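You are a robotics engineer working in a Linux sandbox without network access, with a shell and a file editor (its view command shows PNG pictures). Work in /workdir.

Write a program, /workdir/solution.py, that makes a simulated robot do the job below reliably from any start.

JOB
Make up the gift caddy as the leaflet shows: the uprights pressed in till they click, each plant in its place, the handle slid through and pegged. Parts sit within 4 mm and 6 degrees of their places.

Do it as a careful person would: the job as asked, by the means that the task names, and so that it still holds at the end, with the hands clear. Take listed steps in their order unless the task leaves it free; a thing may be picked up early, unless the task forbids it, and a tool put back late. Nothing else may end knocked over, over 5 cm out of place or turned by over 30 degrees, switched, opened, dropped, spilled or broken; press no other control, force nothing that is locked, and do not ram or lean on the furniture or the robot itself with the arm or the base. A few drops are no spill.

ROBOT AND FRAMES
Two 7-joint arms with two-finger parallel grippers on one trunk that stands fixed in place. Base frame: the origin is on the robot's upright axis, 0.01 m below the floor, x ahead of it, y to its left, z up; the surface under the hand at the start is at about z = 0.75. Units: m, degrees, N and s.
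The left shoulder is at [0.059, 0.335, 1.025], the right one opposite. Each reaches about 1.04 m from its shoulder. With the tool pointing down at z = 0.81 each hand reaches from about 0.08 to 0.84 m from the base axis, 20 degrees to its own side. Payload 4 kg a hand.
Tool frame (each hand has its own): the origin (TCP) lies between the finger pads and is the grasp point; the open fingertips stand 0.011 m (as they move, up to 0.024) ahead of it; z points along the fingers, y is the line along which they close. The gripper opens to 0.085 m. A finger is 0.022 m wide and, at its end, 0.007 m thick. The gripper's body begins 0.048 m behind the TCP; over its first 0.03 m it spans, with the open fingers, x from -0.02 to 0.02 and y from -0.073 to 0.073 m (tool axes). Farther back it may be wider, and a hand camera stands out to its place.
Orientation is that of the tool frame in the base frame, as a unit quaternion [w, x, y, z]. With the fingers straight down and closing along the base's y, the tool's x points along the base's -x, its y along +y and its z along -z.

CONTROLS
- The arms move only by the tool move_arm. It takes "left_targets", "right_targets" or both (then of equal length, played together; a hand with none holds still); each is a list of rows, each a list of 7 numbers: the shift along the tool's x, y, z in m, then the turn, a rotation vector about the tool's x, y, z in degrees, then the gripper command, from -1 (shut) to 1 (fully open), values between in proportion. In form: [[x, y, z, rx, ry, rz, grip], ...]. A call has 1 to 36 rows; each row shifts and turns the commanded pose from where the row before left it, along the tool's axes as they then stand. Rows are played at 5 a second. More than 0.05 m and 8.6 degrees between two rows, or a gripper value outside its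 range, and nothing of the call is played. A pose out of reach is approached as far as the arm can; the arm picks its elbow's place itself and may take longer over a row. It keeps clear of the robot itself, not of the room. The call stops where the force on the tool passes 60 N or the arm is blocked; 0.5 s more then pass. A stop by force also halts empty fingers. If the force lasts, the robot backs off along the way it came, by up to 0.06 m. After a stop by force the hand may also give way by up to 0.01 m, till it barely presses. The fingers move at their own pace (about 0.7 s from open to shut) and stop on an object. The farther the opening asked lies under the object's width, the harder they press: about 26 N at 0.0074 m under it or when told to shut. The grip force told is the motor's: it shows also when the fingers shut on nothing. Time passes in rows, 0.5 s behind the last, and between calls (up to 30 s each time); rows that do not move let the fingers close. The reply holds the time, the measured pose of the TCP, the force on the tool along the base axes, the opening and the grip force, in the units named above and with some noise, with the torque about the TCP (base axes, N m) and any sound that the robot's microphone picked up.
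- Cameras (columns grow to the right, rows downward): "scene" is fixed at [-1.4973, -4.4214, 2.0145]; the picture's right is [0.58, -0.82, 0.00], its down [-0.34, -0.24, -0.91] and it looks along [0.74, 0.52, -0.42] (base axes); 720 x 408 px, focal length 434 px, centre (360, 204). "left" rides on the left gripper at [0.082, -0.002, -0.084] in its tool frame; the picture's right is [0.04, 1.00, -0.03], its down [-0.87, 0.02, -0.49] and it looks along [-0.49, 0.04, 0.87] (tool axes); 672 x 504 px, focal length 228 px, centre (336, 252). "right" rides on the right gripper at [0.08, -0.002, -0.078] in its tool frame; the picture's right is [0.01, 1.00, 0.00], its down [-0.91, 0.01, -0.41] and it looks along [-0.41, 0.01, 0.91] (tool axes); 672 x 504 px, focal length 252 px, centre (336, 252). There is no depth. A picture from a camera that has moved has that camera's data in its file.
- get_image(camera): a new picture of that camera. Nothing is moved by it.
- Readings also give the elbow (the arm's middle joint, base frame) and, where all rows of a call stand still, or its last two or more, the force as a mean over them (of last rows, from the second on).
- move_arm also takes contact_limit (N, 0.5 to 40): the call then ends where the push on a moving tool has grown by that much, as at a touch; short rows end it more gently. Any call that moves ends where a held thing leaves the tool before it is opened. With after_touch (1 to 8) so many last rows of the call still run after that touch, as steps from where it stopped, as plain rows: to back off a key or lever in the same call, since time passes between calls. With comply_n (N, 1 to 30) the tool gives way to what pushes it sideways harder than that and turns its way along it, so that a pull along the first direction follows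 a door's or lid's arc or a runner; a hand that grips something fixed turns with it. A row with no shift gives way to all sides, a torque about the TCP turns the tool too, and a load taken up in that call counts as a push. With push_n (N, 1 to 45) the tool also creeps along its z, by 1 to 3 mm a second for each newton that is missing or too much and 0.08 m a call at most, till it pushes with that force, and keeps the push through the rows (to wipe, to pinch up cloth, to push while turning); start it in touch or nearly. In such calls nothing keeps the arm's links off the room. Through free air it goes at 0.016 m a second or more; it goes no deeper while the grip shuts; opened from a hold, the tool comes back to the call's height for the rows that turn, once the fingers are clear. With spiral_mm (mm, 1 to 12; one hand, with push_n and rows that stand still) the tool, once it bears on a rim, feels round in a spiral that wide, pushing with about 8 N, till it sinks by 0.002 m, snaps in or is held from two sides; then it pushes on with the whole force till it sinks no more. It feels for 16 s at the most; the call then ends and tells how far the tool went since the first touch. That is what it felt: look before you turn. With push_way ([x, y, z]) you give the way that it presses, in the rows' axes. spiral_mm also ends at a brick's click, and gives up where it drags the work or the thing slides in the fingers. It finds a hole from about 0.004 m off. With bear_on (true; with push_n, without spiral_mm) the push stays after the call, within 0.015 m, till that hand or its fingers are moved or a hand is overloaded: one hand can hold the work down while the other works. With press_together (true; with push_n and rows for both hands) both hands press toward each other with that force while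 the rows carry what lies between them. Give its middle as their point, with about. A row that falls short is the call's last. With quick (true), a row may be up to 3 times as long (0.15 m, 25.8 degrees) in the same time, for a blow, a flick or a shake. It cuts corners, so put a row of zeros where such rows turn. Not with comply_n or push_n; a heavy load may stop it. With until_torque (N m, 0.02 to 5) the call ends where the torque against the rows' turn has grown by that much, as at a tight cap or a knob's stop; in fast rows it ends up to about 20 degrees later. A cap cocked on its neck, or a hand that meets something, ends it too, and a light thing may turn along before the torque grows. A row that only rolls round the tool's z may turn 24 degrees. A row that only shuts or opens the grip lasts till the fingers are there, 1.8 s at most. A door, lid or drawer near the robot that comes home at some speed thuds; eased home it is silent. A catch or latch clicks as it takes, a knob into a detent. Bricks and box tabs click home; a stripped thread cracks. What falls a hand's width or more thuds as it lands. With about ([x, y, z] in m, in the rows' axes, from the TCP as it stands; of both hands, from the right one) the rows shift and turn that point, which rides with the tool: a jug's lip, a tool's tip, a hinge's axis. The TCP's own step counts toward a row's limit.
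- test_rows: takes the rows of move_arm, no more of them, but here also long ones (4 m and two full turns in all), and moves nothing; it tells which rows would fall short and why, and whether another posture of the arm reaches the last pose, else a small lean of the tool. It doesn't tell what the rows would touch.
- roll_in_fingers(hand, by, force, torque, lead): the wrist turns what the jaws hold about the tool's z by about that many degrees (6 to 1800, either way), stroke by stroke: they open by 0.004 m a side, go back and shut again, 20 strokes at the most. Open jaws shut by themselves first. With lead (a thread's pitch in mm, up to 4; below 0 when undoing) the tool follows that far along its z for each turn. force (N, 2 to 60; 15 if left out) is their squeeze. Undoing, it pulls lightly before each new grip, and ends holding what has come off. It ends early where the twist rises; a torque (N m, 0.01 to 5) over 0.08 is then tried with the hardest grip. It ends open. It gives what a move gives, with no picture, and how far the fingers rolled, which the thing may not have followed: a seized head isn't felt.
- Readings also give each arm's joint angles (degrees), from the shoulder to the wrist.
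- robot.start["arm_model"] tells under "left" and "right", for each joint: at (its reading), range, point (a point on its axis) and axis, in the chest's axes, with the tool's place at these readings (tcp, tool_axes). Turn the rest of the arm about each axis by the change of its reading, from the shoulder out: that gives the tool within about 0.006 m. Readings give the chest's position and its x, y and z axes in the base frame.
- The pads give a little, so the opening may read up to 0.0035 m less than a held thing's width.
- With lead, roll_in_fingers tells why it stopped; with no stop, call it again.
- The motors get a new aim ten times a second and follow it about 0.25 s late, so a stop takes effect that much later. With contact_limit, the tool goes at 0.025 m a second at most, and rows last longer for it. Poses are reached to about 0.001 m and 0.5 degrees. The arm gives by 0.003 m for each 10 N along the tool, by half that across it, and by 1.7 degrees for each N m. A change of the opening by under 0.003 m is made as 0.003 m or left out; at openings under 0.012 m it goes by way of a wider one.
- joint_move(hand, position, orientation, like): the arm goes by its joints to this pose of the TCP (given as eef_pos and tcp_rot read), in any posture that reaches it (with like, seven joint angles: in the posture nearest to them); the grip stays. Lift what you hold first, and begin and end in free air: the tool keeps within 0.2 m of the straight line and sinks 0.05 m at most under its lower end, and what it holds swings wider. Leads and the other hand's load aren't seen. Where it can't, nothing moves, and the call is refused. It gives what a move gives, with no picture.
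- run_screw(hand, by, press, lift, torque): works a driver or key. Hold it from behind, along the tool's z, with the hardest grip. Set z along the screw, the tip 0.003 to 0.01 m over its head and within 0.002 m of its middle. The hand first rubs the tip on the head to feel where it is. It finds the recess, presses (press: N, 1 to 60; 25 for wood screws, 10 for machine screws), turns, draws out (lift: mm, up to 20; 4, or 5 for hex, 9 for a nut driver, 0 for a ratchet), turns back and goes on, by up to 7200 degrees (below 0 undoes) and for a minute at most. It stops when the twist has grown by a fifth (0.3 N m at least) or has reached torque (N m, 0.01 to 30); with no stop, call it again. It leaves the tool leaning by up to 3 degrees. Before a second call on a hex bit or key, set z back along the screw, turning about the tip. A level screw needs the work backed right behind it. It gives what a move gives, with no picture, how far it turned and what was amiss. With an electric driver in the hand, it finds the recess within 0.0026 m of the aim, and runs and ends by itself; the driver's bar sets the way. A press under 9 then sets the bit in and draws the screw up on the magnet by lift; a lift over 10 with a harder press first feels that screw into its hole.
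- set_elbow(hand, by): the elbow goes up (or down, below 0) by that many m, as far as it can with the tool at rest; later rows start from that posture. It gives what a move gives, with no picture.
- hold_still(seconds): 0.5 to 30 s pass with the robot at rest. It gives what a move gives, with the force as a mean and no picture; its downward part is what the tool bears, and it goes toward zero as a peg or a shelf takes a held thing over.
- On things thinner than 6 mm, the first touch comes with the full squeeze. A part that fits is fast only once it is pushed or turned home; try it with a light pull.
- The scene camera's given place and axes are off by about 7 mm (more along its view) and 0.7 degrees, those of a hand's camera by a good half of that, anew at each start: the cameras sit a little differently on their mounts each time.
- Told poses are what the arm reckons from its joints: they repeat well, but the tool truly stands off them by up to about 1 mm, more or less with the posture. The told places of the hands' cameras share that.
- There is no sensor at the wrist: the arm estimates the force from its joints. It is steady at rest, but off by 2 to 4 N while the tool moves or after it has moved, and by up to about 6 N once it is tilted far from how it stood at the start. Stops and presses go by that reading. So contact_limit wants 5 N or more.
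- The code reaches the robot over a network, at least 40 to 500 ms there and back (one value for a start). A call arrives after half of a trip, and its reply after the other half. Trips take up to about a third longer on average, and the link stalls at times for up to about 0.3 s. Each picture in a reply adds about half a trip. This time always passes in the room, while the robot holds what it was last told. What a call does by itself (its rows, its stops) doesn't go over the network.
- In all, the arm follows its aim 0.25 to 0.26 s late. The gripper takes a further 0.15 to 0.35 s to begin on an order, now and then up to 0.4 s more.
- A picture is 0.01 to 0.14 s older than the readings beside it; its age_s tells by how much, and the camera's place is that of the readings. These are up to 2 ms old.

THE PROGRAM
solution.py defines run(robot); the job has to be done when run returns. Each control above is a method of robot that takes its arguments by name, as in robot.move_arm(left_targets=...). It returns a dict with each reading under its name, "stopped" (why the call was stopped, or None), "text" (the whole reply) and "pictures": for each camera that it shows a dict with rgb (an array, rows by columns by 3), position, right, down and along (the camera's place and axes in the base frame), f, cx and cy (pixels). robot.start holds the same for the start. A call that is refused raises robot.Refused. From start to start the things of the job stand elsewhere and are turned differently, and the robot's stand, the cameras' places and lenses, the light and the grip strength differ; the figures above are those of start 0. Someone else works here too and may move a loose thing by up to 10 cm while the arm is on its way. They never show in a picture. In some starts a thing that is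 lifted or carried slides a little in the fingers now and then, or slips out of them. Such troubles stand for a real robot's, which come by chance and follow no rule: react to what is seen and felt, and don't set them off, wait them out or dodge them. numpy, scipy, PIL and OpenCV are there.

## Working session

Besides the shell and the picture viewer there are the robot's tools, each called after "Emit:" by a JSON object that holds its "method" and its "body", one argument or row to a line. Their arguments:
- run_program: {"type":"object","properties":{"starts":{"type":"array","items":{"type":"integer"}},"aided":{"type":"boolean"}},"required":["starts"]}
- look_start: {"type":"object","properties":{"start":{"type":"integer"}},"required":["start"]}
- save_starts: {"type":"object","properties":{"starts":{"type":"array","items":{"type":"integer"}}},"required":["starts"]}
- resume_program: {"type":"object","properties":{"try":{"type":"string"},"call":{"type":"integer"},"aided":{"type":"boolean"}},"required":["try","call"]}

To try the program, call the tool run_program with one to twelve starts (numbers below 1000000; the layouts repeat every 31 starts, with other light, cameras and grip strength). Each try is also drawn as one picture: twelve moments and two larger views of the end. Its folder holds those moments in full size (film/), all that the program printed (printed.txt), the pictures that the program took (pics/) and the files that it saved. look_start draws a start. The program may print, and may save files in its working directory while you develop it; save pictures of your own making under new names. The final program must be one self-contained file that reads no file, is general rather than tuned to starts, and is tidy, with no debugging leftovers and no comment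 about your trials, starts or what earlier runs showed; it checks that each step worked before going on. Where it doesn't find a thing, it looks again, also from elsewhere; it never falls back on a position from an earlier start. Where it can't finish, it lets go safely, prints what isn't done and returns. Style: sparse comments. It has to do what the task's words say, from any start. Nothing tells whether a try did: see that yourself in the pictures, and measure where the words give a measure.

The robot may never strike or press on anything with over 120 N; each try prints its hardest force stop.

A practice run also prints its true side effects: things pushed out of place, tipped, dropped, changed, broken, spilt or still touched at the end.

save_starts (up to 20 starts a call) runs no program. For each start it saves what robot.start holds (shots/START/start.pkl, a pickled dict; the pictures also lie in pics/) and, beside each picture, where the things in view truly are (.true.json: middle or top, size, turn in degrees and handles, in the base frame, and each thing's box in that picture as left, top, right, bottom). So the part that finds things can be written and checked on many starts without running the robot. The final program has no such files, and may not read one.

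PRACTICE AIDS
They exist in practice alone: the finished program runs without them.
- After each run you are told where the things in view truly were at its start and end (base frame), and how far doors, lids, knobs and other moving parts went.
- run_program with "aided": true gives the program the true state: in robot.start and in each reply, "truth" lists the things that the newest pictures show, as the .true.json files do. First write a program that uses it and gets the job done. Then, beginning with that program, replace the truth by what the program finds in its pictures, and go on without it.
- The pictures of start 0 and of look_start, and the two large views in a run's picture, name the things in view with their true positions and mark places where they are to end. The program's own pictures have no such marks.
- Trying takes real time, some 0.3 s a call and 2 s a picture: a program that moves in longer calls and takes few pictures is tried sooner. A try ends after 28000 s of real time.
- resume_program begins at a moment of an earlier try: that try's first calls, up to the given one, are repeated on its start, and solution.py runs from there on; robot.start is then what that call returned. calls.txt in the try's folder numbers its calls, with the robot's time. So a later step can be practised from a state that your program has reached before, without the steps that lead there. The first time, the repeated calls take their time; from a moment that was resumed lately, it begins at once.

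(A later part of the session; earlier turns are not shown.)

```bash
cd /workdir/dev; ls; wc -l p*.py debug.py; cat p6_job.py
```

```text
ba.py
bak
build.sh
debug.py
draw.py
e1.py
e10.py
e11.py
e12.py
e13.py
e2.py
e3.py
e4.py
e5.py
e6.py
e7.py
e8.py
e9.py
ed.py
fake.py
fall.py
load.py
m2.py
meas.py
mont.py
moved.py
p1_geom.py
p2_vision.py
p2b_parts.py
p3_arm.py
p4_scene.py
p5_plan.py
p6_job.py
par.sh
pegstat.py
show.py
slipstat.py
t1.py
t_a.py
t_b.py
t_bench.py
t_cal.py
t_clut.py
t_col.py
t_find.py
t_find2.py
t_fing.py
t_fing2.py
t_fing3.py
t_hops.py
t_low.py
t_low0.py
t_low1.py
t_low2.py
t_low3.py
t_mask.py
t_peg.py
t_plan.py
t_plant.py
t_q.py
t_route.py
t_scene.py
t_seq.py
t_sift.py
t_slice.py
t_stray.py
t_why.py
tab.py
tab.txt
tl.py
x_base.py
x_hops.py
x_peek.py
x_slide.py
   278 p1_geom.py
   114 p2_vision.py
   401 p2b_parts.py
   219 p3_arm.py
   305 p4_scene.py
   327 p5_plan.py
   501 p6_job.py
    13 pegstat.py
    73 debug.py
  2231 total


# ---------------------------------------------------------------- the job

SURVEY = {"right": [(0.46, -0.26, 1.08, -20, 24), (0.50, -0.10, 1.08, -5, 14), (0.58, -0.12, 1.09, -80, 5), (0.65, -0.25, 1.10, 180, -6),
                    (0.62, -0.52, 1.10, 170, 0), (0.58, -0.60, 1.09, 80, 8), (0.46, -0.56, 1.08, 20, 10)],
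          "left": [(0.47, 0.36, 1.08, -40, 12), (0.60, 0.42, 1.09, 275, 5), (0.65, 0.18, 1.10, 180, -6), (0.56, 0.06, 1.08, 80, 2),
                   (0.52, -0.02, 1.08, 5, 10), (0.45, 0.12, 1.08, 15, 26)]}
TIME_LIMIT, STALLS = 7000, 8


def must(why, what):
    if why:
        raise Trouble(f"{what}: {why}")


class Job:
    def __init__(self, robot):
        self.rig, self.scene, self.rng = Rig(robot), Scene(), np.random.default_rng(0)
        self.arms = list(self.rig.arms.values())
        self.surveys = self.stalls = 0
        for arm in self.arms:
            arm.view_of(robot.start["pictures"][arm.name])

    @property
    def held(self):
        return [arm.held for arm in self.arms if arm.held]

    @property
    def in_time(self):
        return self.rig.reply["time_s"] < TIME_LIMIT

    def other(self, arm):
        return self.rig.arms[OTHER[arm.name]]

    def around(self, arm):
        return self.scene.obstacles(arm.held) + STAND + self.other(arm).solid()

    # ---- moving about

    def travel(self, arm, goal, joints=None, bench=None):
        """Takes the hand through free air."""
        q, worth = arm.chain.styles(goal[None, None])
        near = np.abs(q[0, :, 0] - (arm.joints if joints is None else joints)).max(1) / (400 if joints is None else 5)
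        joints = q[0, (np.maximum(worth[0], -2) - near).argmax(), 0]
        arm.haven, arm.bound, why = None, goal, "no free way"
        for _ in range(3):
            balls = arm.balls(0 if bench else 0.03)
            for hop in route(arm.chain, arm.joints, joints, balls, self.around(arm), bool(arm.held), self.rng, bench) or ():
                why = arm.swing_to(goal if np.array_equal(hop, joints) else arm.chain.forward(hop)[0], hop)
                if why:
                    break
            if not why:
                arm.haven = goal
                return
            note("travel", why)
            if not any(harmless in why for harmless in ("no free way", "refused", "left the tool")):
                raise Trouble(f"the {arm.name} hand didn't get through: {why}")
        raise NoWay(f"no way for the {arm.name} hand")

    def park(self, arm):
        """Takes a hand out of the way; with a load it stays over the bench."""
        spot = (0.5, 0.45 * SIDE[arm.name] - 0.08, self.scene.table + 0.38) if arm.held else (0.28, 0.72 * SIDE[arm.name], 1.1)
        if dist(arm.pose[:3, 3], spot) > 0.02:
            poses = np.array([frame(spot, R @ (arm.pose[:3, :3] if arm.held else tool_down(0))) for R in spins(12)])
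            q, worth = arm.chain.styles(poses[:, None])
            k, style = np.unravel_index((worth - np.abs(q[:, :, 0] - arm.joints).max(2) / 150).argmax(), worth.shape)
            self.travel(arm, poses[k], q[k, style, 0])

    # ---- looking

    def survey(self):
        """Looks over the whole bench, each time from slightly different places."""
        views = []
        for arm in self.arms[::-1]:
            if not arm.held:
                self.park(self.other(arm))
                for stop in SURVEY[arm.name]:
                    x, y, z, yaw, pitch = stop + self.rng.uniform(-1, 1, 5) * (0.03, 0.03, 0, 10, 3) * bool(self.surveys)
                    with suppress(NoWay):
                        views.append(self.look_from(arm, frame((x, y, z), tool_down(yaw, pitch))))
        self.surveys += 1
        self.scene.read(views, self.held)

    def look_from(self, arm, goal, joints=None):
        self.travel(arm, goal, joints)
        arm.opening = OPEN
        arm.rest(3 if arm.width < OPEN - 0.003 else 1)
        return arm.snap()

    def look(self, arm):
        """A new picture, checked for things that have gone from their places."""
        arm.rest(loaded=True)
        view, scene = arm.snap(), self.scene
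        for thing in [scene.caddy, *scene.loose]:
            if thing not in self.held and dist(view.eye, thing.middle) < 0.5:
                bare, seen = share([view], thing, "bench", scene.cover(thing))
                note(bare > 0.15 and seen > 0.3, "bare", thing.shape.name, bare, seen)
                if bare > 0.4 and seen > 0.5:
                    raise Trouble(f"the {thing.shape.name} is gone from its place")
        return view

    def watch(self, arm, probes, wish, keep_off):
        """A picture of the probes by a free hand."""
        worker = self.other(arm)
        cover = worker.solid() + solid_of(self.scene.things, worker.held)
        for liking in (wish, lambda d: wish(d) / 2):
            for goal, joints in itertools.islice(vantages(arm, probes, liking, self.around(arm) + keep_off, cover), 4):
                with suppress(NoWay):
                    return self.look_from(arm, goal, joints)
        raise Trouble("no view of the work")

    def refit(self, views, thing):
        """Corrects a thing's pose; returns whether it was in sight."""
        scene = self.scene
        seen, cover = copy(thing), scene.cover(thing)
        if thing.shape in PLANTS and np.prod(share(views, thing, "bench", cover, POT_RINGS)) > 0.16 + 0.05 * self.stalls:
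            raise Trouble(f"the {thing.shape.name} isn't where it was")
        if thing.shape in PLANTS or thing is scene.bar_seat.part or not in_sight(views, thing, cover):
            return False
        tilt = 0.3 if thing.shape is UPRIGHT or thing.pose[2, 2] < 0.9999 else 0.03
        quality = fit(views, seen, (3, 3, 0.5, tilt, tilt, 1), (8, 4, 2), cover)
        note("refit", seen, quality, thing.pose)
        if quality < 0.4:
            raise Trouble(f"the {thing.shape.name} isn't where it was")
        scene.move(thing, seen.pose)
        return True

    def feel_out(self, arm, views, slips):
        """Finds how the held thing sits in the fingers, trying these slips (mm across, mm down, degrees)."""
        thing, tool = arm.held, arm.pose
        cover = self.scene.cover(thing)
        play = (4, 2, 4, 3, 4, 0.1) if thing.shape in PLANTS else (4, 0.7, 4, 0.4, 4, 0.4)
        best = (0, thing.pose)
        for x, down, lean in slips:
            trial = Thing(thing.shape, shifted(tool @ nudge((x, 0, 0, 0, lean, 0)) @ arm.hold, -down / 1000 * Z), thing.scale)
            quality = fit(views, trial, play, (10, 6, 3, 2) if len(slips) > 1 else (4, 2), cover, tool)
            best = max(best, (quality - 0.03 * bool(x or down or lean), trial.pose), key=lambda pair: pair[0])
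            if quality > 0.85:
                break
        note("in hand", Thing(thing.shape, best[1], thing.scale), best[0], thing.pose)
        if best[0] > 0.4:
            thing.pose = best[1]
            arm.take(thing)
        return best[0]

    # ---- handling

    def fetch(self, errand):
        arm, thing, grip = errand.arm, errand.thing, errand.grip
        thing.pose = thing.pose @ errand.pick_turn
        width, near = grip.width * thing.scale, 0.075 if thing.shape in (UPRIGHT, *PLANTS) else 0.04

        def tool(up):
            return raised(thing.pose @ grip.pose(thing.scale), up)

        self.park(self.other(arm))
        self.travel(arm, tool(errand.pick_lift), errand.pick_joints)
        arm.opening = OPEN
        self.refit([self.look(arm)], thing)
        arm.opening = pick_opening(grip, thing.scale)
        must(arm.line(tool(near), 0.025), "on the way down")
        self.refit([self.look(arm)], thing)
        must(arm.line(tool(near - 0.005)), "on the way down")
        arm.feel(tool(0), 0.02)
        must(dist(arm.pose[:3, 3], tool(0)[:3, 3]) > 0.004 and "something is in the way", f"reaching round the {thing.shape.name}")
        if thing.shape in PLANTS:
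            arm.grip(width)
            arm.snug()
            for _ in range(2):
                arm.shift(-0.003 * Z, 0.002, loaded=True)
                arm.shift(0.003 * Z, loaded=True)
                arm.snug()
        else:
            arm.grip(0.0)
            thing.pose = shifted(thing.pose, -carry(inv(arm.pose), thing.point(*grip.spot))[1] * arm.pose[:3, 1])
        note("grip", arm.width * 1000, width * 1000, arm.squeeze)
        if arm.squeeze < 8 or not (0.6 * width if thing.shape in PLANTS else width - 0.004) < arm.width < width + 0.005:
            raise Trouble(f"the fingers didn't close on the {thing.shape.name}")
        arm.grasp = grip
        arm.take(thing)
        if thing in self.scene.loose:
            self.lift(errand)

    def lift(self, errand):
        arm, start = errand.arm, errand.arm.aim
        why = arm.shift(0.03 * Z, 0.008)
        if errand.plain and (why or arm.slid > 0.003):
            arm.line(start, 0.008, contact_limit=6)
            arm.let_go(pick_opening(errand.grip, errand.thing.scale))
            raise Trouble(f"the {errand.thing.shape.name} didn't hold")
        if errand.thing.shape in PLANTS:
            arm.snug()
        if not errand.low:
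            must(arm.line(shifted(start, errand.pick_lift * Z), 0.03), "lifting")

    def bring(self, errand):
        """Takes the held thing over its place; a plant stays close to the bench, as it would roll away after a long fall."""
        arm = errand.arm
        if errand.low:
            try:
                with suppress(NoWay):
                    return self.travel(arm, errand.tool(errand.mouth + 0.033), errand.joints, self.scene)
            finally:
                arm.haven = shifted(arm.pose, max(errand.lift - errand.height, 0.02) * Z)
            must(arm.line(arm.haven, 0.03), "lifting")
        self.travel(arm, errand.tool(errand.lift), errand.joints)

    def release(self, errand):
        arm = errand.arm
        arm.let_go(put_opening(errand.grip, errand.thing.scale))
        start = arm.pose
        arm.haven = raised(start, max(errand.lift, 0.08))
        if errand.seat:
            if not errand.seat.part:
                self.scene.loose.remove(errand.thing)
            errand.seat.part = errand.thing
            errand.seat.done = errand.thing.shape in (PEG, *PLANTS) or self.rig.clicked
            if not errand.sliding:
                errand.thing.pose = errand.home
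        must(arm.line(raised(start, 0.02), 0.01) or arm.line(raised(start, errand.lift), 0.025), "drawing back")
        arm.haven = None

    def sink(self, errand, gap):
        """Feels the held thing down from `gap` over its seat; returns whether it went in."""
        arm, thing = errand.arm, errand.thing
        must(arm.close_in(errand.tool(errand.mouth + gap), arm.hold[:3, 3], -Z), "coming over the seat")
        arm.feel(shifted(arm.aim, ((errand.short or -0.004) - errand.height) * Z), 0.004)
        note("down", errand.height * 1000)
        as_gripped = (arm.pose @ inv(arm.grasp.pose(thing.scale)) - errand.home)[2, 3]  # a plant may have slid down since
        if errand.height < errand.short + 0.004 or (as_gripped - 0.4 * errand.mouth if thing.shape in PLANTS else errand.height) < 0.01:
            return True
        arm.shift(((errand.lift if thing.shape in PLANTS else errand.mouth + 0.015) - min(errand.height, errand.mouth)) * Z, 0.01)
        return False

    def aim_at_seat(self, errand, views, slips):
        """Measures the held thing against its seat."""
        scene, thing = self.scene, errand.thing
        marks = [scene.caddy] * self.refit(views, scene.caddy)
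        if errand.seat and thing.shape is PEG:
            self.verify(scene.bar_seat, views)
            marks = [scene.bar_seat.part.near(errand.place[:3, 3], 0.05)]
        for view, mark in itertools.product(views, marks):
            register(view, mark, scene.cover(scene.caddy if mark is scene.caddy else scene.bar_seat.part))
        doubtful = thing.shape in PLANTS and errand.seat and not errand.plain
        if self.feel_out(errand.arm, views, slips) < (0.58 if doubtful else 0.4):
            raise Trouble(f"the {thing.shape.name} can't be made out in the fingers")
        note("miss", (errand.home - thing.pose)[:2, 3] * 1000, errand.height * 1000)

    def lower(self, errand):
        """Brings the held thing over its place and down; the other hand watches where that takes more care."""
        arm, thing, viewer = errand.arm, errand.thing, self.other(errand.arm)
        self.park(viewer)
        self.bring(errand)
        if errand.plain and thing.shape is not PEG:
            own = self.look(arm)
            if (self.refit([own], self.scene.caddy) or not errand.seat) and arm.slid < 0.002:
                if (errand.low or self.feel_out(arm, [own], STILL) > 0.6) and self.sink(errand, 0.018 if errand.low else 0.008):
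                    return
        if errand.low:
            must(arm.shift((errand.lift - errand.height) * Z, 0.02), "lifting")
        own = self.look(arm)
        ring = np.c_[circle(1, count=4), np.zeros(4)]
        probes = np.r_[carry(thing.pose, ring * min(0.02, thing.shape.size[0] / 2) + 0.01 * Z),
                       carry(errand.place, ring * 0.008 + (errand.mouth + 0.005) * Z)[:4 * (thing.shape not in PLANTS)]]
        across = arm.pose[:3, 1]
        sweep = union((hand_solid(0.06) + HAND_FITTINGS).at(errand.tool(up)) for up in (0, errand.lift / 2))
        side = self.watch(viewer, probes, lambda d: 3 * np.abs(d @ across) - 3 - 2 * np.abs(d[:, 2] - 0.4), sweep)
        planned = arm.hold
        self.aim_at_seat(errand, [own, side], SLID if errand.plain else SWUNG)
        moved = inv(planned) @ arm.hold
        if dist(rotvec(moved[:3, :3])) > 8:
            raise Trouble(f"the {thing.shape.name} has turned in the fingers")
        must(arm.line(errand.tool(errand.height), 0.02, 4), "over the seat")
        for _ in range(3):
            if errand.seat and thing.shape not in PLANTS:
                must(arm.line(errand.tool(errand.mouth + 0.012), 0.02, 4), "coming over the seat")
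                self.aim_at_seat(errand, [self.look(arm), viewer.snap()], STILL)
            if self.sink(errand, 0.004):
                return
            self.aim_at_seat(errand, [self.look(arm), viewer.snap()], SLID)
        raise Trouble(f"the {thing.shape.name} doesn't go in")

    def press(self, seat):
        """Presses on a part's top with the shut fingertips, harder and harder till it is home."""
        part, scene = seat.part, self.scene
        top = part.point(0, 0, part.shape.size[2])
        arm, goal, joints = press_stance(self.arms, top, scene.obstacles(part) + STAND)
        must(not arm and "out of reach", f"pressing the {part.shape.name}")
        self.park(self.other(arm))
        self.travel(arm, shifted(goal, 0.06 * Z), joints)
        arm.opening = OPEN
        self.verify(seat, [self.look(arm)])
        arm.grip(0.0)
        self.rig.heard.clear()
        must(arm.line(shifted(goal, part.point(0, 0, part.shape.size[2] + 0.008) - top), 0.02), "coming over the part")
        arm.shift(-0.03 * Z, 0.004, contact_limit=6, loaded=True)
        for force in (15, 25, 35, 45, 45) if part.shape is UPRIGHT else (8,):
            if not self.rig.clicked:
                why = arm.rest(6, push_n=force, push_way=[float(v) for v in -arm.pose[2, :3]], loaded=True)
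                note("push", force, why, arm.force, self.rig.heard, (carry(arm.pose, press_tip(arm.pose)) - top) * 1000)
        arm.aim = arm.pose
        seat.done = True
        scene.settle_in(seat)
        must(arm.line(arm.haven, 0.015), "drawing back")
        self.inspect(arm, seat)
        must(not seat.done and "it still stands proud", f"the {part.shape.name}")

    def inspect(self, arm, seat):
        """Checks a part that the hand has just left; the handle and its pegs take a look from the side."""
        bar_seat, arm.opening = self.scene.bar_seat, OPEN
        if seat.shape not in (BAR, PEG):
            return self.verify(seat, [self.look(arm)])
        side = np.sign(carry(inv(bar_seat.part.pose), arm.pose[:3, 3])[0])
        probes = np.array([bar_seat.part.point(side * x, 0, z) for x, z in ((0.16, 0), (0.15, 0.013), (BAR_HOLE, 0.03))])
        out = side * bar_seat.part.pose[:3, 0]
        view = self.watch(arm, probes, lambda d: -4 * np.abs(d @ out - 0.1) - 4 * np.abs(d[:, 2] - 0.55), NOTHING)
        for each in dict.fromkeys((bar_seat, seat)):
            self.verify(each, [view])

    def verify(self, seat, views):
        self.refit(views, self.scene.caddy)
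        if not self.scene.check(views, seat):
            raise Trouble(f"the {seat.shape.name} isn't in its seat")

    def thread(self, errand):
        """Slides the held handle through the windows that lie ahead of it, and home."""
        arm, bar, scene = errand.arm, errand.thing, self.scene
        if bar in scene.loose:
            self.park(self.other(arm))
            self.travel(arm, errand.home @ frame(-BAR_RUN * bar.scale * X) @ inv(arm.hold), errand.joints)
        posts = sorted((t for t in scene.fitted if t.shape is UPRIGHT), key=lambda t: t.middle @ errand.home[:3, 0])
        for post, behind in zip(posts, (None, posts[0])):
            if (post.middle - bar.point(BAR_END, 0, 0)) @ errand.home[:3, 0] > 0:
                self.enter(errand, post, behind)
        axis = bar.pose[:3, 0]
        must(arm.shift(axis * ((errand.home - bar.pose)[:3, 3] @ axis - errand.short), 0.005, loaded=True), "sliding the handle home")

    def enter(self, errand, post, behind):
        """Gets the handle's tip into an upright's window."""
        arm, bar, scene, viewer = errand.arm, errand.thing, self.scene, self.other(errand.arm)
        axis, tip = errand.home[:3, 0], np.array([BAR_END * bar.scale, 0, 0])

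        def window():
            return post.point(0, 0, WINDOW_Z)

        def gap():
            return (window() - carry(bar.pose, tip)) @ axis

        def measure(views, slips):
            self.refit(views, scene.caddy)
            head, cover = post.near(window(), 0.08), scene.cover(post)
            must(fit(views, head, (2, 2, 2, 0.1, 0.1, 0.3), (7, 4, 2), cover, frame(window())) < 0.3 and "not found", "the window")
            note("post", head, 1, post.pose)
            post.pose = head.pose
            for view in views:
                register(view, head, cover)
            before = bar.pose
            must(self.feel_out(arm, views, slips) < 0.4 and "it can't be made out in the fingers", "the handle")
            bar.pose = shifted(bar.pose, axis * ((before - bar.pose)[:3, 3] @ axis))
            if slips is SLID:
                fit_bar(views, bar, scene.cover(bar), window())
            arm.take(bar)

        self.park(viewer) if behind else None
        must(arm.shift(bar.pose[:3, 0] * (gap() - 0.02), 0.012, loaded=True), "sliding the handle")
        probes = carry(frame(window(), errand.home[:3, :3]), [(x, y, z) for x in (-0.012, -0.03) for y, z in ((0, 0.011), (0.009, 0), (-0.009, 0))])
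        sweep = union((hand_solid(0.03) + HAND_FITTINGS).at(shifted(arm.pose, t * axis)) for t in (0.04, 0.08))
        for _ in range(3):
            views = [self.watch(viewer, probes, lambda d: -3 * d[:, 2] - 2 * np.abs(d @ axis + 0.4), sweep)]
            first = unit(np.cross(axis, views[0].eye - window()))
            views.append(self.watch(viewer, probes, lambda d: 4 * np.abs(d @ first) - 3.6 - 2 * np.abs(d @ axis + 0.3), sweep))
            measure(views + [arm.snap()] if abs(unit(views[1].eye - window()) @ first) < 0.4 else views, SLID)
            if behind:
                pivot = behind.point(0, 0, WINDOW_Z)
                pivot = bar.pose[:3, 3] + bar.pose[:3, 0] * ((pivot - bar.pose[:3, 3]) @ bar.pose[:3, 0])
                goal = frame(pivot, swing(bar.pose[:3, 0], window() - pivot)) @ frame(-pivot) @ bar.pose
            else:
                goal = frame(window() - axis * (gap() + tip[0]), errand.home[:3, :3])
            note("tip", (carry(goal, tip) - carry(bar.pose, tip)) * 1000, rotvec(goal[:3, :3] @ bar.pose[:3, :3].T))
            if behind:
                why = arm.line(goal @ inv(bar.pose) @ arm.aim, 0.02, 4, loaded=True)
            else:
                why = arm.close_in(shifted(goal, (gap() - 0.009) * axis) @ inv(arm.hold), carry(arm.hold, tip), axis)
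            must(why, "aiming the handle")
            arm.feel(shifted(arm.aim, bar.pose[:3, 0] * (gap() + 0.002)), 0.003)
            measure([viewer.snap()], STILL)
            note("in", gap() * 1000)
            if gap() < 0.002:
                return
            must(arm.shift(bar.pose[:3, 0] * (gap() - 0.02), 0.005, loaded=True), "drawing the handle back")
        raise Trouble("the handle doesn't go into the window")

    # ---- the order of work

    def choose(self):
        """The best way to fill the hardest of the seats whose turn it is."""
        scene, due = self.scene, self.scene.due
        astray = self.held or [t for t in scene.loose if scene.caddy.solid.distance(t.middle * (1, 1, 0) + scene.table * Z) < 0.005]
        for thing in scene.loose if not scene.fitted and not astray else ():
            errand = hemmed_in(scene, thing, self.arms) and relay(scene, thing, [], self.arms, self.rng)
            if errand and errand.arm:
                return errand
        best = None
        for seat in best_order(scene, self.arms):
            errands = [Errand(scene, thing, seat).plan(self.arms) for thing in astray[:1] or scene.loose
                       if thing.shape is seat.shape and not seat.part and (self.stalls < 3 or not self.held)]
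            best = max((errand for errand in errands + [best] if errand and errand.arm), key=lambda errand: errand.worth, default=None)
            if best and (best.plain or best.worth > 3.5 or self.held):
                return best
        for thing in astray[:1] or self.rng.permutation([t for t in scene.loose if t.shape in [seat.shape for seat in due]]):
            if not best or thing is best.thing:
                errand = relay(scene, thing, [seat for seat in due if seat.shape is thing.shape], self.arms, self.rng)
                if errand and errand.arm and (not best or errand.spot[2, 2] > 0.99):
                    return errand
        must(not best and "out of reach", f"the {due[0].shape.name}")
        return best

    def advance(self):
        scene = self.scene
        seat = next((seat for seat in scene.due if seat.part), None)
        if seat and seat.shape is not BAR and not self.held:
            return self.press(seat)
        errand = Stroke(scene, seat.part, seat).plan(self.arms) if seat and not self.held else self.choose()
        must(not errand.arm and "out of reach", f"the {errand.thing.shape.name}")
        note("PLAN", errand, errand.seat)
        if not self.held:
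            self.fetch(errand)
        self.rig.heard.clear()
        (self.thread if errand.sliding else self.lower)(errand)
        self.release(errand)
        if not errand.seat:
            self.stalls = min(self.stalls, 1)
            return self.survey()
        self.inspect(errand.arm, errand.seat)
        self.stalls = 0

    def back_off(self):
        """Takes the hands out of the work after a setback."""
        for arm in self.arms:
            arm.aim = arm.pose
            if arm.haven is not None and dist(arm.pose[:3, 3], arm.haven[:3, 3]) > 0.01:
                if arm.held is self.scene.bar_seat.part or not arm.held:
                    arm.let_go(min(arm.width + 0.016, OPEN))
                    arm.haven = raised(arm.pose, np.clip(self.scene.table + 0.26 - arm.pose[2, 3], 0.05, 0.15))
                arm.line(arm.haven, 0.02)
            arm.haven = None

    def finished(self):
        if self.rig.popped and not self.held:  # an upright may have come out of its catch
            self.rig.popped = False
            for seat in self.scene.seats:
                seat.done &= seat.shape is not UPRIGHT
        return not self.scene.due

    def work(self):
        """Takes step after step; looks the bench over anew after each setback, and at the end."""
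        while self.in_time:
            try:
                self.back_off()
                if self.stalls != 1 or not self.held:
                    self.survey()
                if self.finished():
                    return
                while not self.finished() and self.in_time:
                    self.advance()
            except Exception as trouble:
                print(f"Setback: {trouble}")
                note(not isinstance(trouble, Trouble), trouble)
                self.stalls += 1
                for arm in self.arms:
                    arm.mishaps.append(arm.bound)
                if self.stalls == STALLS:
                    return

    def run(self):
        for arm in self.arms:
            arm.shift((1.1 - arm.pose[2, 3]) * Z)
        self.work()
        for arm in self.arms:
            with suppress(Exception):
                self.back_off()
                if arm.held:
                    errand = relay(self.scene, arm.held, [], self.arms, self.rng)
                    self.travel(arm, errand.tool(errand.lift), errand.joints)
                    arm.shift(-(errand.lift + 0.02) * Z, 0.005, contact_limit=6)
                    self.release(errand)
        for arm in self.arms:
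            with suppress(Exception):
                self.park(arm)
        undone = [f"{seat.shape.name} (step {seat.step})" for seat in self.scene.seats if not seat.done]
        print("Not in place: " + ", ".join(undone) if undone else "The gift caddy is made up.")


STILL = [(0, 0, 0)]
SLID = list(itertools.product((0, -8, 8), (0, 8, 16), (0, -5, 5)))
SWUNG = SLID + list(itertools.product((0,), (0, 10), leans(10, 18, 26, 34, 42, 50, 60)))


def run(robot):
    Job(robot).run()
```

```bash
cd /workdir/dev; cat p5_plan.py; cat debug.py; cat build.sh
```

```text
# ---------------------------------------------------------------- planning

STAND = box((-0.25, -0.45, 0), (0.18, 0.45, 0.76)) + rod((-0.13, 0, 0.7), (-0.13, 0, 1.6), 0.06)
BEST_STANCE = 3.5
BAR_RUN = BAR_END + SLOT_X + 0.03


def spread(poses, points):
    return np.einsum("nij,kj->nki", poses[:, :3, :3], points) + poses[:, None, :3, 3]


def room(poses, balls, obstacles):
    """The clearance of balls that ride with the tool, for each pose."""
    return (obstacles.distance(spread(poses, balls[0])) - balls[1]).min(1)


def elbow_room(arm, joints, obstacles):
    links, radii = arm.chain.balls(*arm.chain.forward(joints)[1:])
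    return (obstacles.distance(links) - radii).min(-1)


def stances(arm, ways, opening, obstacles, count=100):
    """The best ways (rows of poses, the first in free air): their indices, the joints at their starts and their worth."""
    q, worth = arm.chain.styles(ways)
    able = np.flatnonzero(worth.max(1) > -np.inf)
    worth -= arm.shyness(ways[:, 0])[:, None]
    gap = np.min([room(poses, hand_balls(round(opening * 1000)), obstacles) for poses in ways[able, 1:].swapaxes(0, 1)], 0)
    worth[able] += np.where(gap > 0.001, 2 * np.minimum(gap / 0.007, 1) + 0.5 * np.minimum(gap / 0.02, 1), -np.inf)[:, None]
    way, style = np.unravel_index(np.argsort(-worth, axis=None)[:count], worth.shape)
    keep = (worth[way, style] > -np.inf) & (elbow_room(arm, q[way, style], obstacles).min(1) > 0.005)
    return way[keep], q[way, style][keep, 0], worth[way, style][keep]


def raised(poses, by):
    """Poses drawn out of the work: upward, or backward where one finger is lower than the other."""
    return shifted(poses, by * np.where(np.abs(poses[..., 2:3, 1]) < 0.2, Z, -poses[..., :3, 2]))


def pick_opening(grip, scale):
    return min(grip.width * scale + (0.016 if grip.width > 0.04 else 0.024), OPEN)


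def put_opening(grip, scale):
    return grip.width * scale + 0.009


class Errand:
    """A thing's way to a seat, or to a spot on the bench. `pick_turn` and `turn` choose among its like sides,
    `mouth` is the seat's depth and `short` how far from home the hand has to leave it."""

    def __init__(self, scene, thing, seat=None, spot=None):
        self.scene, self.thing, self.seat, self.spot = scene, thing, seat, spot
        shape = thing.shape
        self.sliding = bool(seat) and shape is BAR
        self.pick_lift = 0.11 if shape is UPRIGHT else 0.15
        self.lift = {UPRIGHT: 0.1, BAR: 0.04, PEG: 0.06}.get(shape, 0.15) if seat else 0.15
        self.mouth = {UPRIGHT: CADDY_TOP - SLOT_FLOOR, PEG: PIN}.get(shape, CADDY_TOP - POT_FLOOR) * thing.scale * bool(seat)
        self.plain = thing.pose[2, 2] > 0.99
        self.worth = -np.inf
        self.arm = self.grip = self.pick_turn = self.pick_joints = self.turn = self.joints = self.short = None

    @property
    def low(self):
        return self.plain and self.thing.shape in PLANTS

    @property
    def place(self):
        return self.scene.place(self.seat) if self.seat else self.spot

    @property
    def home(self):
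        return self.place @ self.turn

    @property
    def height(self):
        return self.thing.pose[2, 3] - self.home[2, 3]

    def tool(self, up):
        return shifted(self.home, up * Z) @ inv(self.arm.hold)

    def picks(self, arm, grip, obstacles):
        thing = self.thing
        poses = thing.pose @ thing.shape.turns @ grip.pose(thing.scale)
        ways = np.stack([raised(poses, self.pick_lift), raised(poses, 0.05), poses], 1)
        way, joints, worth = stances(arm, ways, pick_opening(grip, thing.scale), obstacles)
        return way, joints, worth - 3 * np.abs(poses[way, 2, 1])

    def puts(self, arm, tool, opening, obstacles):
        """Stances for setting the thing down with the tool at that pose in its frame, each with how far short it stops."""
        shape, s = self.thing.shape, self.thing.scale
        homes = self.place @ shape.turns
        out = -homes[:, :3, 0] if self.sliding else Z
        out_of_view = self.sliding * 10 * max(np.linalg.norm(spread(homes, [SLOT_X * X]) - arm.shoulder * (1, -1, 1), axis=2).max() - 0.85, 0)
        found = []
        for k, short in enumerate({UPRIGHT: (0,), BAR: (0, 0.038 * s), PEG: (0, 0.017 * s)}.get(shape, (0, 0.016)) if self.seat else (0,)):
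            ends = shifted(homes @ tool, short * out)
            run = [shifted(homes @ tool, t * BAR_RUN * s * out) for t in (1, 0.7, 0.4)] if self.sliding else [shifted(ends, self.lift * Z)]
            way, joints, worth = stances(arm, np.stack(run + [raised(ends, self.lift / 2), ends], 1), opening, obstacles)
            found.append((way, joints, worth - k * (4 if shape is PEG else 0.8) - out_of_view, np.full(len(way), short)))
        return [np.concatenate(column) for column in zip(*found)]

    def pair(self, arm, grip, tool, picks, obstacles):
        """Keeps the best match of these pick stances with a put stance, if it beats the plan so far."""
        way, joints, worth = picks
        put_way, put_joints, put_worth, short = self.puts(arm, tool, put_opening(grip, self.thing.scale), obstacles)
        apart = np.abs(joints[:, None] - put_joints)
        total = worth[:, None] + put_worth - apart.max(2) / 400 - apart.sum(2) / 1200 - grip.cost
        total[(joints[:, None, [1, 5]] * put_joints[:, [1, 5]] < 0).any(2)] -= 3
        if total.max(initial=-np.inf) > self.worth:
            i, j = np.unravel_index(total.argmax(), total.shape)
            turns = self.thing.shape.turns
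            self.worth, self.arm, self.grip, self.pick_turn, self.pick_joints = total[i, j], arm, grip, turns[way[i]], joints[i]
            self.turn, self.joints, self.short = turns[put_way[j]], put_joints[j], short[j]

    def plan(self, arms):
        thing = self.thing
        obstacles = self.scene.obstacles(thing) + STAND
        for arm in arms:
            if arm.held is thing:
                self.plain = False
                self.pair(arm, arm.grasp, inv(arm.hold), ([0], arm.joints[None], np.full(1, 3.0)), obstacles)
                return self
        for grip, arm in itertools.product(thing.shape.grips, arms):
            if 2 * BEST_STANCE - grip.cost > self.worth:
                picks = self.picks(arm, grip, obstacles)
                if len(picks[0]):
                    self.pair(arm, grip, grip.pose(thing.scale), picks, obstacles)
        return self


class Stroke(Errand):
    """A further push of the handle once it is in the uprights."""
    GRIPS = bar_grips(-0.141, -0.085, -0.03, 0.03, 0.085, 0.141)

    def plan(self, arms):
        bar, gap = self.thing, self.place[:3, 3] - self.thing.pose[:3, 3]
        forward = frame(R=turn(Z, 180 * (gap @ self.place[:3, 0] < 0)))
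        bar.pose = bar.like(self.place @ forward)
        obstacles = self.scene.obstacles(bar) + STAND
        options = list(itertools.product(self.GRIPS, BAR.turns[::2], (1, 0.6, 0.3)))
        starts = np.array([bar.pose @ side @ grip.pose(bar.scale) for grip, side, _ in options])
        run = [shifted(starts, t * np.outer([part for *_, part in options], gap)) for t in np.linspace(0, 1, 8)]
        ways = np.stack([raised(starts, self.pick_lift), raised(starts, 0.05), *run, raised(run[-1], self.lift)], 1)
        for arm in arms:
            for way, joints, worth in zip(*stances(arm, ways, 0.04, obstacles, 2000)):
                grip, side, part = options[way]
                if worth - grip.cost + 5 * part > self.worth:
                    self.worth, self.arm, self.grip, self.pick_joints = worth - grip.cost + 5 * part, arm, grip, joints
                    self.pick_turn, self.turn, self.short = side, forward @ side, (1 - part) * dist(gap)
        return self


def best_order(scene, arms):
    """The seats whose turn it is, in the order that leaves the hands the most room."""
    @lru_cache(None)
    def leeway(seat, filled):
        s, best = scene.scale, -np.inf
        obstacles = scene.obstacles() + STAND + scene.filling(filled)
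        errand = Errand(scene, Thing(seat.shape, frame(), s), seat)
        for grip, arm in itertools.product(seat.shape.grips, arms):
            if BEST_STANCE - grip.cost > best:
                best = (errand.puts(arm, grip.pose(s), put_opening(grip, s), obstacles)[2] - grip.cost).max(initial=best)
        return round(best, 1)

    orders = itertools.permutations(sorted(scene.due, key=lambda seat: -scene.place(seat)[0, 3]))
    return max(orders, key=lambda seats: sorted(leeway(seat, frozenset(seats[:k])) for k, seat in enumerate(seats)))


def hemmed_in(scene, thing, arms):
    """Whether a loose thing would be hard to take once the caddy is full."""
    errand, obstacles = Errand(scene, thing), scene.obstacles(*scene.loose) + STAND + scene.filling(scene.seats)
    return not any((errand.picks(arm, grip, obstacles)[2] > 1).any() for grip, arm in itertools.product(thing.shape.grips, arms))


def relay(scene, thing, seats, arms, rng):
    """An errand to a bare spot, where possible one from which the thing can be taken to one of the seats."""
    shape, fallback = thing.shape, None
    obstacles = solid_of(scene.things, thing) + scene.clutter + scene.leaflet.solid
    spots = scene.bare[np.argsort(np.linalg.norm(scene.bare - (*scene.caddy.pose[:2, 3] * (0.8, 0.5), scene.table), axis=1)
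                                  + rng.uniform(0, 0.2, len(scene.bare)))]
    tries = 0
    for spot in spots:
        rest = shape.rests[tries // 20]
        moved = Thing(shape, frame(spot, turn(Z, rng.uniform(0, 360))) @ frame(rest[:3, 3] * thing.scale, rest[:3, :3]), thing.scale)
        points, radii = moved.solid.balls()
        if (obstacles.distance(points) - radii).min() > 0.025 and scene.caddy.solid.distance(points).min() > 0.05:
            first = Errand(scene, thing, spot=moved.pose).plan(arms)
            if not first.plain or thing.pose[2, 3] > scene.table + 0.015:
                fallback = max(first, fallback or first, key=lambda e: e.worth)
            if first.arm and all(Errand(scene, moved, seat).plan(arms).arm for seat in seats[:1]):
                return first
            tries += 1
            if tries == 30:
                break
    return fallback


def press_stance(arms, top, obstacles):
    """The arm, pose and joints with which shut fingertips come down on a point."""
    axes = np.array([tool_down(yaw, pitch) for yaw in range(0, 360, 15) for pitch in leans(0, 12, 24, 36)])
    poses = np.array([frame(top - R @ press_tip(R), R) for R in axes])
    best = (-np.inf, None, None, None)
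    for arm in arms:
        for way, joints, worth in zip(*stances(arm, np.stack([shifted(poses, 0.06 * Z), poses], 1), 0.0, obstacles, 2000)):
            worth -= angle(axes[way, :, 2], -Z) / 30 + np.abs(joints - arm.joints).max() / 100
            best = max(best, (worth, arm, poses[way], joints), key=lambda option: option[0])
    return best[1:]


def press_tip(R):
    return np.array([np.clip(-R[2, 0] * 0.1, -0.011, 0.011), 0, fingertip(0)])


def vantages(arm, probes, wish, obstacles, cover):
    """Yields poses and joints, best first, from which the arm's camera sees the probes; `wish` rates directions."""
    sights = np.array([turn(Z, yaw) @ turn(Y, -rise)[:, 0] for rise in range(5, 86, 16)
                       for yaw in np.arange(0, 360, 20 / np.cos(np.radians(rise)))])
    target, least = probes.mean(0), 2.2 * np.linalg.norm(probes - probes.mean(0), axis=1).max()
    poses, bonus = [], []
    for sight, liking in zip(sights, wish(sights)):
        for reach in (0.14, 0.18, 0.23, 0.3, 0.4):
            eye = target + reach * sight
            if liking > -3 and reach > least and cover.hides(eye, probes).mean() < 0.3:
                axes = swing(Z, -sight) @ np.array(spins(10))
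                poses += [frame(eye - R @ arm.mount[:3, 3], R) for R in axes]
                bonus += [liking - reach / 0.1 - 3 * cover.hides(eye, probes).mean()] * len(axes)
    poses = np.reshape(poses, (-1, 4, 4))
    ways = np.stack([shifted(poses, t * (Z - 0.5 * poses[:, :3, 2])) for t in (0, 0.07, 0.15)], 1)
    q, worth = arm.chain.styles(ways)
    _, elbow, wrist = arm.chain.forward(q[:, :, 0])
    crowding = np.maximum(0.28 - arm.chain.side * elbow[..., 1], 0) + np.maximum(0.2 - wrist[..., 0] - arm.chain.side * wrist[..., 1], 0)
    worth += (bonus - arm.shyness(poses))[:, None] - np.abs(q[:, :, 0] - arm.joints).max(2) / 200 - crowding / 0.08
    given = []
    for k in np.argsort(-worth.max(1))[:(worth.max(1) > -np.inf).sum()]:
        joints = q[k, worth[k].argmax()]
        if all(np.abs(joints[0] - other).max() > 25 for other in given):
            if min(room(ways[k], hand_balls(85, 0.025), obstacles).min(), elbow_room(arm, joints, obstacles).min()) > 0.025:
                given.append(joints[0])
                yield poses[k], joints[0]


def route(chain, start, goal, balls, obstacles, loaded, rng, bench=None):
    """Postures between which the arm can swing in straight joint moves; the goal is the last.
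    With `bench` (a Scene) the load is carried upright and as low over it as there is room for."""
    def survey(q):
        T, elbow, wrist = chain.forward(q)
        links, radii = chain.balls(elbow, wrist)
        points = spread(T, balls[0])
        gaps = obstacles.distance(np.concatenate([points, links], 1)) - np.r_[balls[1], radii]
        return T, gaps.min(1), (points[..., 2] - balls[1]).min(1)

    both = np.array([start, goal])
    ends, end_gap, end_low = survey(both)
    lean = angle(ends[:, :3, 2], -Z).max() + (25 if loaded else 120)

    def fine(q):
        T, gap, low = survey(q)
        away = np.linalg.norm(T[:, None, :3, 3] - ends[:, :3, 3], axis=-1) + np.abs(q[:, None] - both).max(-1) / 1000
        need = np.minimum((np.minimum(end_gap, 0.009 if bench else 1) - 0.003 + 0.1 * away).min(1), 0.012 if bench else 0.025)
        return (gap > need) & (low > min(end_low.min() - 0.015, 0.96)) & (angle(T[:, :3, 2], -Z) < lean)

    def toll(a, b):
        """The cost of going between postures; 0 where joint_move wouldn't take the straight way."""
        T = chain.forward(a[..., None, :] + np.linspace(0, 1, 9)[:, None] * (b - a)[..., None, :])[0]
        p = T[..., :3, 3] - T[..., :1, :3, 3]
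        line = unit(p[..., -1:, :])
        along = np.clip((p * line).sum(-1), 0, np.linalg.norm(p[..., -1:, :], axis=-1))
        bulge = np.linalg.norm(p - along[..., None] * line, axis=-1).max(-1)
        risk = (np.maximum(T[..., 2, 3] - ends[:, 2, 3].min(), 0) / 0.025 + angle(T[..., 2, :3], ends[1, 2, :3]) / 6).mean(-1)
        cost = (np.linalg.norm(a - b, axis=-1) + 30) * (1 + risk * bool(bench))
        return cost * (bulge < 0.1) * (p[..., 2].min(-1) > np.minimum(p[..., -1, 2], 0) - 0.035)

    def passable(a, b):
        return fine(np.linspace(a, b, int(np.abs(a - b).max() / (1.5 if bench else 4)) + 4)).all()

    def like(q, poses):
        options = chain.inverse(poses[:, None], chain.STYLES)
        return options[np.arange(len(poses)), np.abs(options - q[..., None, :]).max(2).argmin(1)]

    def overhead(scatter):
        by = rng.uniform(0, 0.3, (2, 180, 1)) * (Z - ends[:, None, :3, 2] * rng.uniform(0, 1, (2, 180, 1)) + rng.normal(0, 0.15, (2, 180, 3)))
        near, far = (np.r_[[q] * 20, like(q, shifted(T, back))] for q, T, back in zip(both, ends, by))
        t = np.clip(rng.uniform(-0.25, 1.25, (200, 1)) + rng.normal(0, scatter / 120, (200, 7)), 0, 1)
        return rng.permutation(near + t * (far - near) + rng.normal(size=(200, 7)) * scatter * rng.uniform(0, 1, (200, 1)))

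    def aside(scatter):
        levels = bench.table + np.array([0.03, 0.07, 0.16, 0.22])
        t, by = np.clip(rng.uniform(-0.25, 1.5, (200, 1)), 0, 1), rng.normal(0, 0.06 + scatter / 400, (200, 3))
        by[:, 2] = rng.choice(levels[:2 + scatter // 15], 200)
        t[:8, 0], by[:8] = (0, 1) * 4, np.outer(np.repeat(levels, 2) + scatter / 2000, Z)
        q = start + t * (goal - start)
        T = chain.forward(q)[0]
        T[:, :3, :3], T[:, 2, 3] = turn(np.cross(T[:, :3, :3] @ ends[1, 2, :3], Z), 58) @ T[:, :3, :3], ends[1, 2, 3] - end_low[1]
        over = Delaunay(bench.bare[:, :2]).find_simplex(T[:, :2, 3] + by[:, :2]) >= 0
        return like(q, shifted(T, by))[over | (by[:, 0] == 0)]

    if not bench and toll(start, goal) and passable(start, goal):
        return [goal]
    nodes, free, blocked = both, set(), set()
    for scatter in (4, 7, 10, 14, 20, 30) if bench else (4, 10, 20, 30):
        fresh = aside(scatter) if bench else overhead(scatter)
        fresh = fresh[chain.ease(fresh) > -0.1]
        nodes = np.r_[nodes, fresh[fine(fresh)][:90 if bench else 45]]
        spots = chain.forward(nodes)[0][:, :3, 3]
        cost = 1.0 * (np.linalg.norm(spots[:, None] - spots, axis=-1) < (0.17 if bench else 9))
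        cost[cost > 0] = toll(*nodes[np.argwhere(cost).T])
        for hop in blocked:
            cost[hop] = cost[hop[::-1]] = 0
        for _ in range(400 if bench else 150):
            length, before = dijkstra(cost, indices=0, return_predecessors=True)
            if np.isinf(length[1]):
                break
            path = [1]
            while path[0]:
                path.insert(0, before[path[0]])
            for hop in list(zip(path, path[1:]))[::-1]:
                if hop not in free and not passable(*nodes[list(hop)]):
                    blocked.add(hop)
                    cost[hop] = cost[hop[::-1]] = 0
                    cost[list(hop)] *= 1.03
                    break
                free.add(hop)
            else:
                return list(nodes[path[1:]])
    return None


import pickle, time, traceback
_T0 = time.time()
_log = open("log.txt", "w", buffering=1)
_D = dict(rig=None, job=None, n=0, views=[], truth={})
_NAME = {'upright':'handle upright','handle':'handle bar','peg':'handle peg','caddy':'plant caddy','white heather':'mini heather','purple heather':'mini heather','red cyclamen':'mini cyclamen'}
def _f(w):
    if isinstance(w, np.ndarray): return '[' + ' '.join('%.1f' % v for v in w.ravel()) + ']'
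    if isinstance(w, (float, np.floating)): return '%.4g' % w
    if isinstance(w, Errand): return '%s %s %s w%.0f lean %d short %.0f worth %.1f' % (w.arm.name, w.thing.shape.name, _f(w.thing.pose[:2, 3] * 1000), w.grip.width * 1000, w.grip.lean, w.short * 1000, w.worth)
    if isinstance(w, Exception): return 'EXC ' + traceback.format_exc()
    if isinstance(w, Seat): return 'seat ' + _f(w.at * 1000)
    return str(w)
def _err(th):
    P = th.solid.balls()[0]; L = th.shape.solid.balls()[0]; c = th.point(*(L.min(0) + L.max(0)) / 2)
    T = [t for t in _D['rig'].reply.get('truth') or [] if t['name'] == _NAME.get(th.shape.name) and 'centre' in t]
    if not T: return ''
    t = min(T, key=lambda t: dist(t['centre'], c))
    return 'err %s tilt %s' % (_f((c - t['centre']) * 1000), t.get('tilt'))
def note(*w):
    if isinstance(w[0], (bool, np.bool_)):
        if not w[0]: return
        w = w[1:]
    if len(w) == 4 and isinstance(w[1], Thing):
        th, b = w[1], w[3]
        w = (w[0], th.shape.name, 'q%.2f' % w[2], 'd', (th.pose - b)[:3, 3] * 1000, rotvec(th.pose[:3, :3] @ b[:3, :3].T), _err(th))
    print('%d %.0f' % (_D['n'], _D['rig'].reply['time_s']), *map(_f, w), file=_log)
_call = Rig.call
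def _c(self, control, **a):
    _D['rig'] = self; _D['n'] += 1
    if _D['n'] > 1200 or time.time() - _T0 > 2700: raise KeyboardInterrupt
    r = _call(self, control, **a)
    if (r.get('stopped') and 'as much as was asked' not in r['stopped']) or r.get('heard'): note(' *', control, str(r.get('stopped'))[:90], r.get('heard'), [(round(x.width*1000,1), x.squeeze) for x in self.arms.values() if x.width<0.08])
    return r
Rig.call = _c
_snap = Arm.snap
def _s(self):
    v = _snap(self); job = _D['job']; S = job.scene
    things = [(t.shape.name, t.pose, t.scale) for t in ([S.caddy, S.leaflet, *S.loose] if S.caddy else []) if t]
    _D['views'].append(dict(n=_D['n'], hand=self.name, png=cv2.imencode('.png', v.rgb)[1], f=v.f, centre=v.centre + 0.5, told=v.told, tool=v.tool, blind=list(vars(v.blind).values()),
        lens=(self.lens.correction, self.lens.cast), things=things, seats=[(s.part and s.part.pose, s.done) for s in S.seats], table=S.table, scale=S.scale, truth=self.rig.reply.get('truth'),
        held={a.name: S.things.index(a.held) for a in job.arms if a.held and a.held in S.things}, clutter=list(vars(S.clutter).values()), lenses={a.name:(a.lens.correction,a.lens.cast) for a in job.arms}, pose=self.pose, width=self.width))
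    return v
Arm.snap = _s
_init = Job.__init__
def _i(self, robot):
    _D['job'] = self; _init(self, robot); _D['rig'] = self.rig
Job.__init__ = _i
_must = Trouble.__init__
def _t(self, *a):
    _must(self, *a); note('TROUBLE', *a)
Trouble.__init__ = _t
_run = run
def run(robot):
    t0 = time.process_time()
    try: _run(robot)
    except BaseException: traceback.print_exc(file=_log); print(traceback.format_exc()[-300:])
    note('END cpu', time.process_time() - t0, ''.join('0?1'[bool(s.part)+bool(s.done)] for s in _D['job'].scene.seats))
    pickle.dump(_D['views'], open('views.pkl', 'wb'))

_watch = Job.watch
def _w(self, arm, probes, *a):
    v = _watch(self, arm, probes, *a); note('watch', arm.name, (v.eye - probes.mean(0)) * 1000); return v
Job.watch = _w

_adv = Job.advance
def _a(self):
    pickle.dump(_D['views'], open('views.pkl', 'wb')) if _D['n'] % 7 == 0 else None
    _adv(self)
Job.advance = _a
TIME_LIMIT, STALLS = 2300, 5
#Arm.grip = _g
#!/bin/bash
cd /workdir/dev
cat p1_geom.py p2_vision.py p2b_parts.py p3_arm.py p4_scene.py p5_plan.py p6_job.py "$@" > ../solution.py
python -c "import ast;ast.parse(open('../solution.py').read())" && wc -l ../solution.py
```

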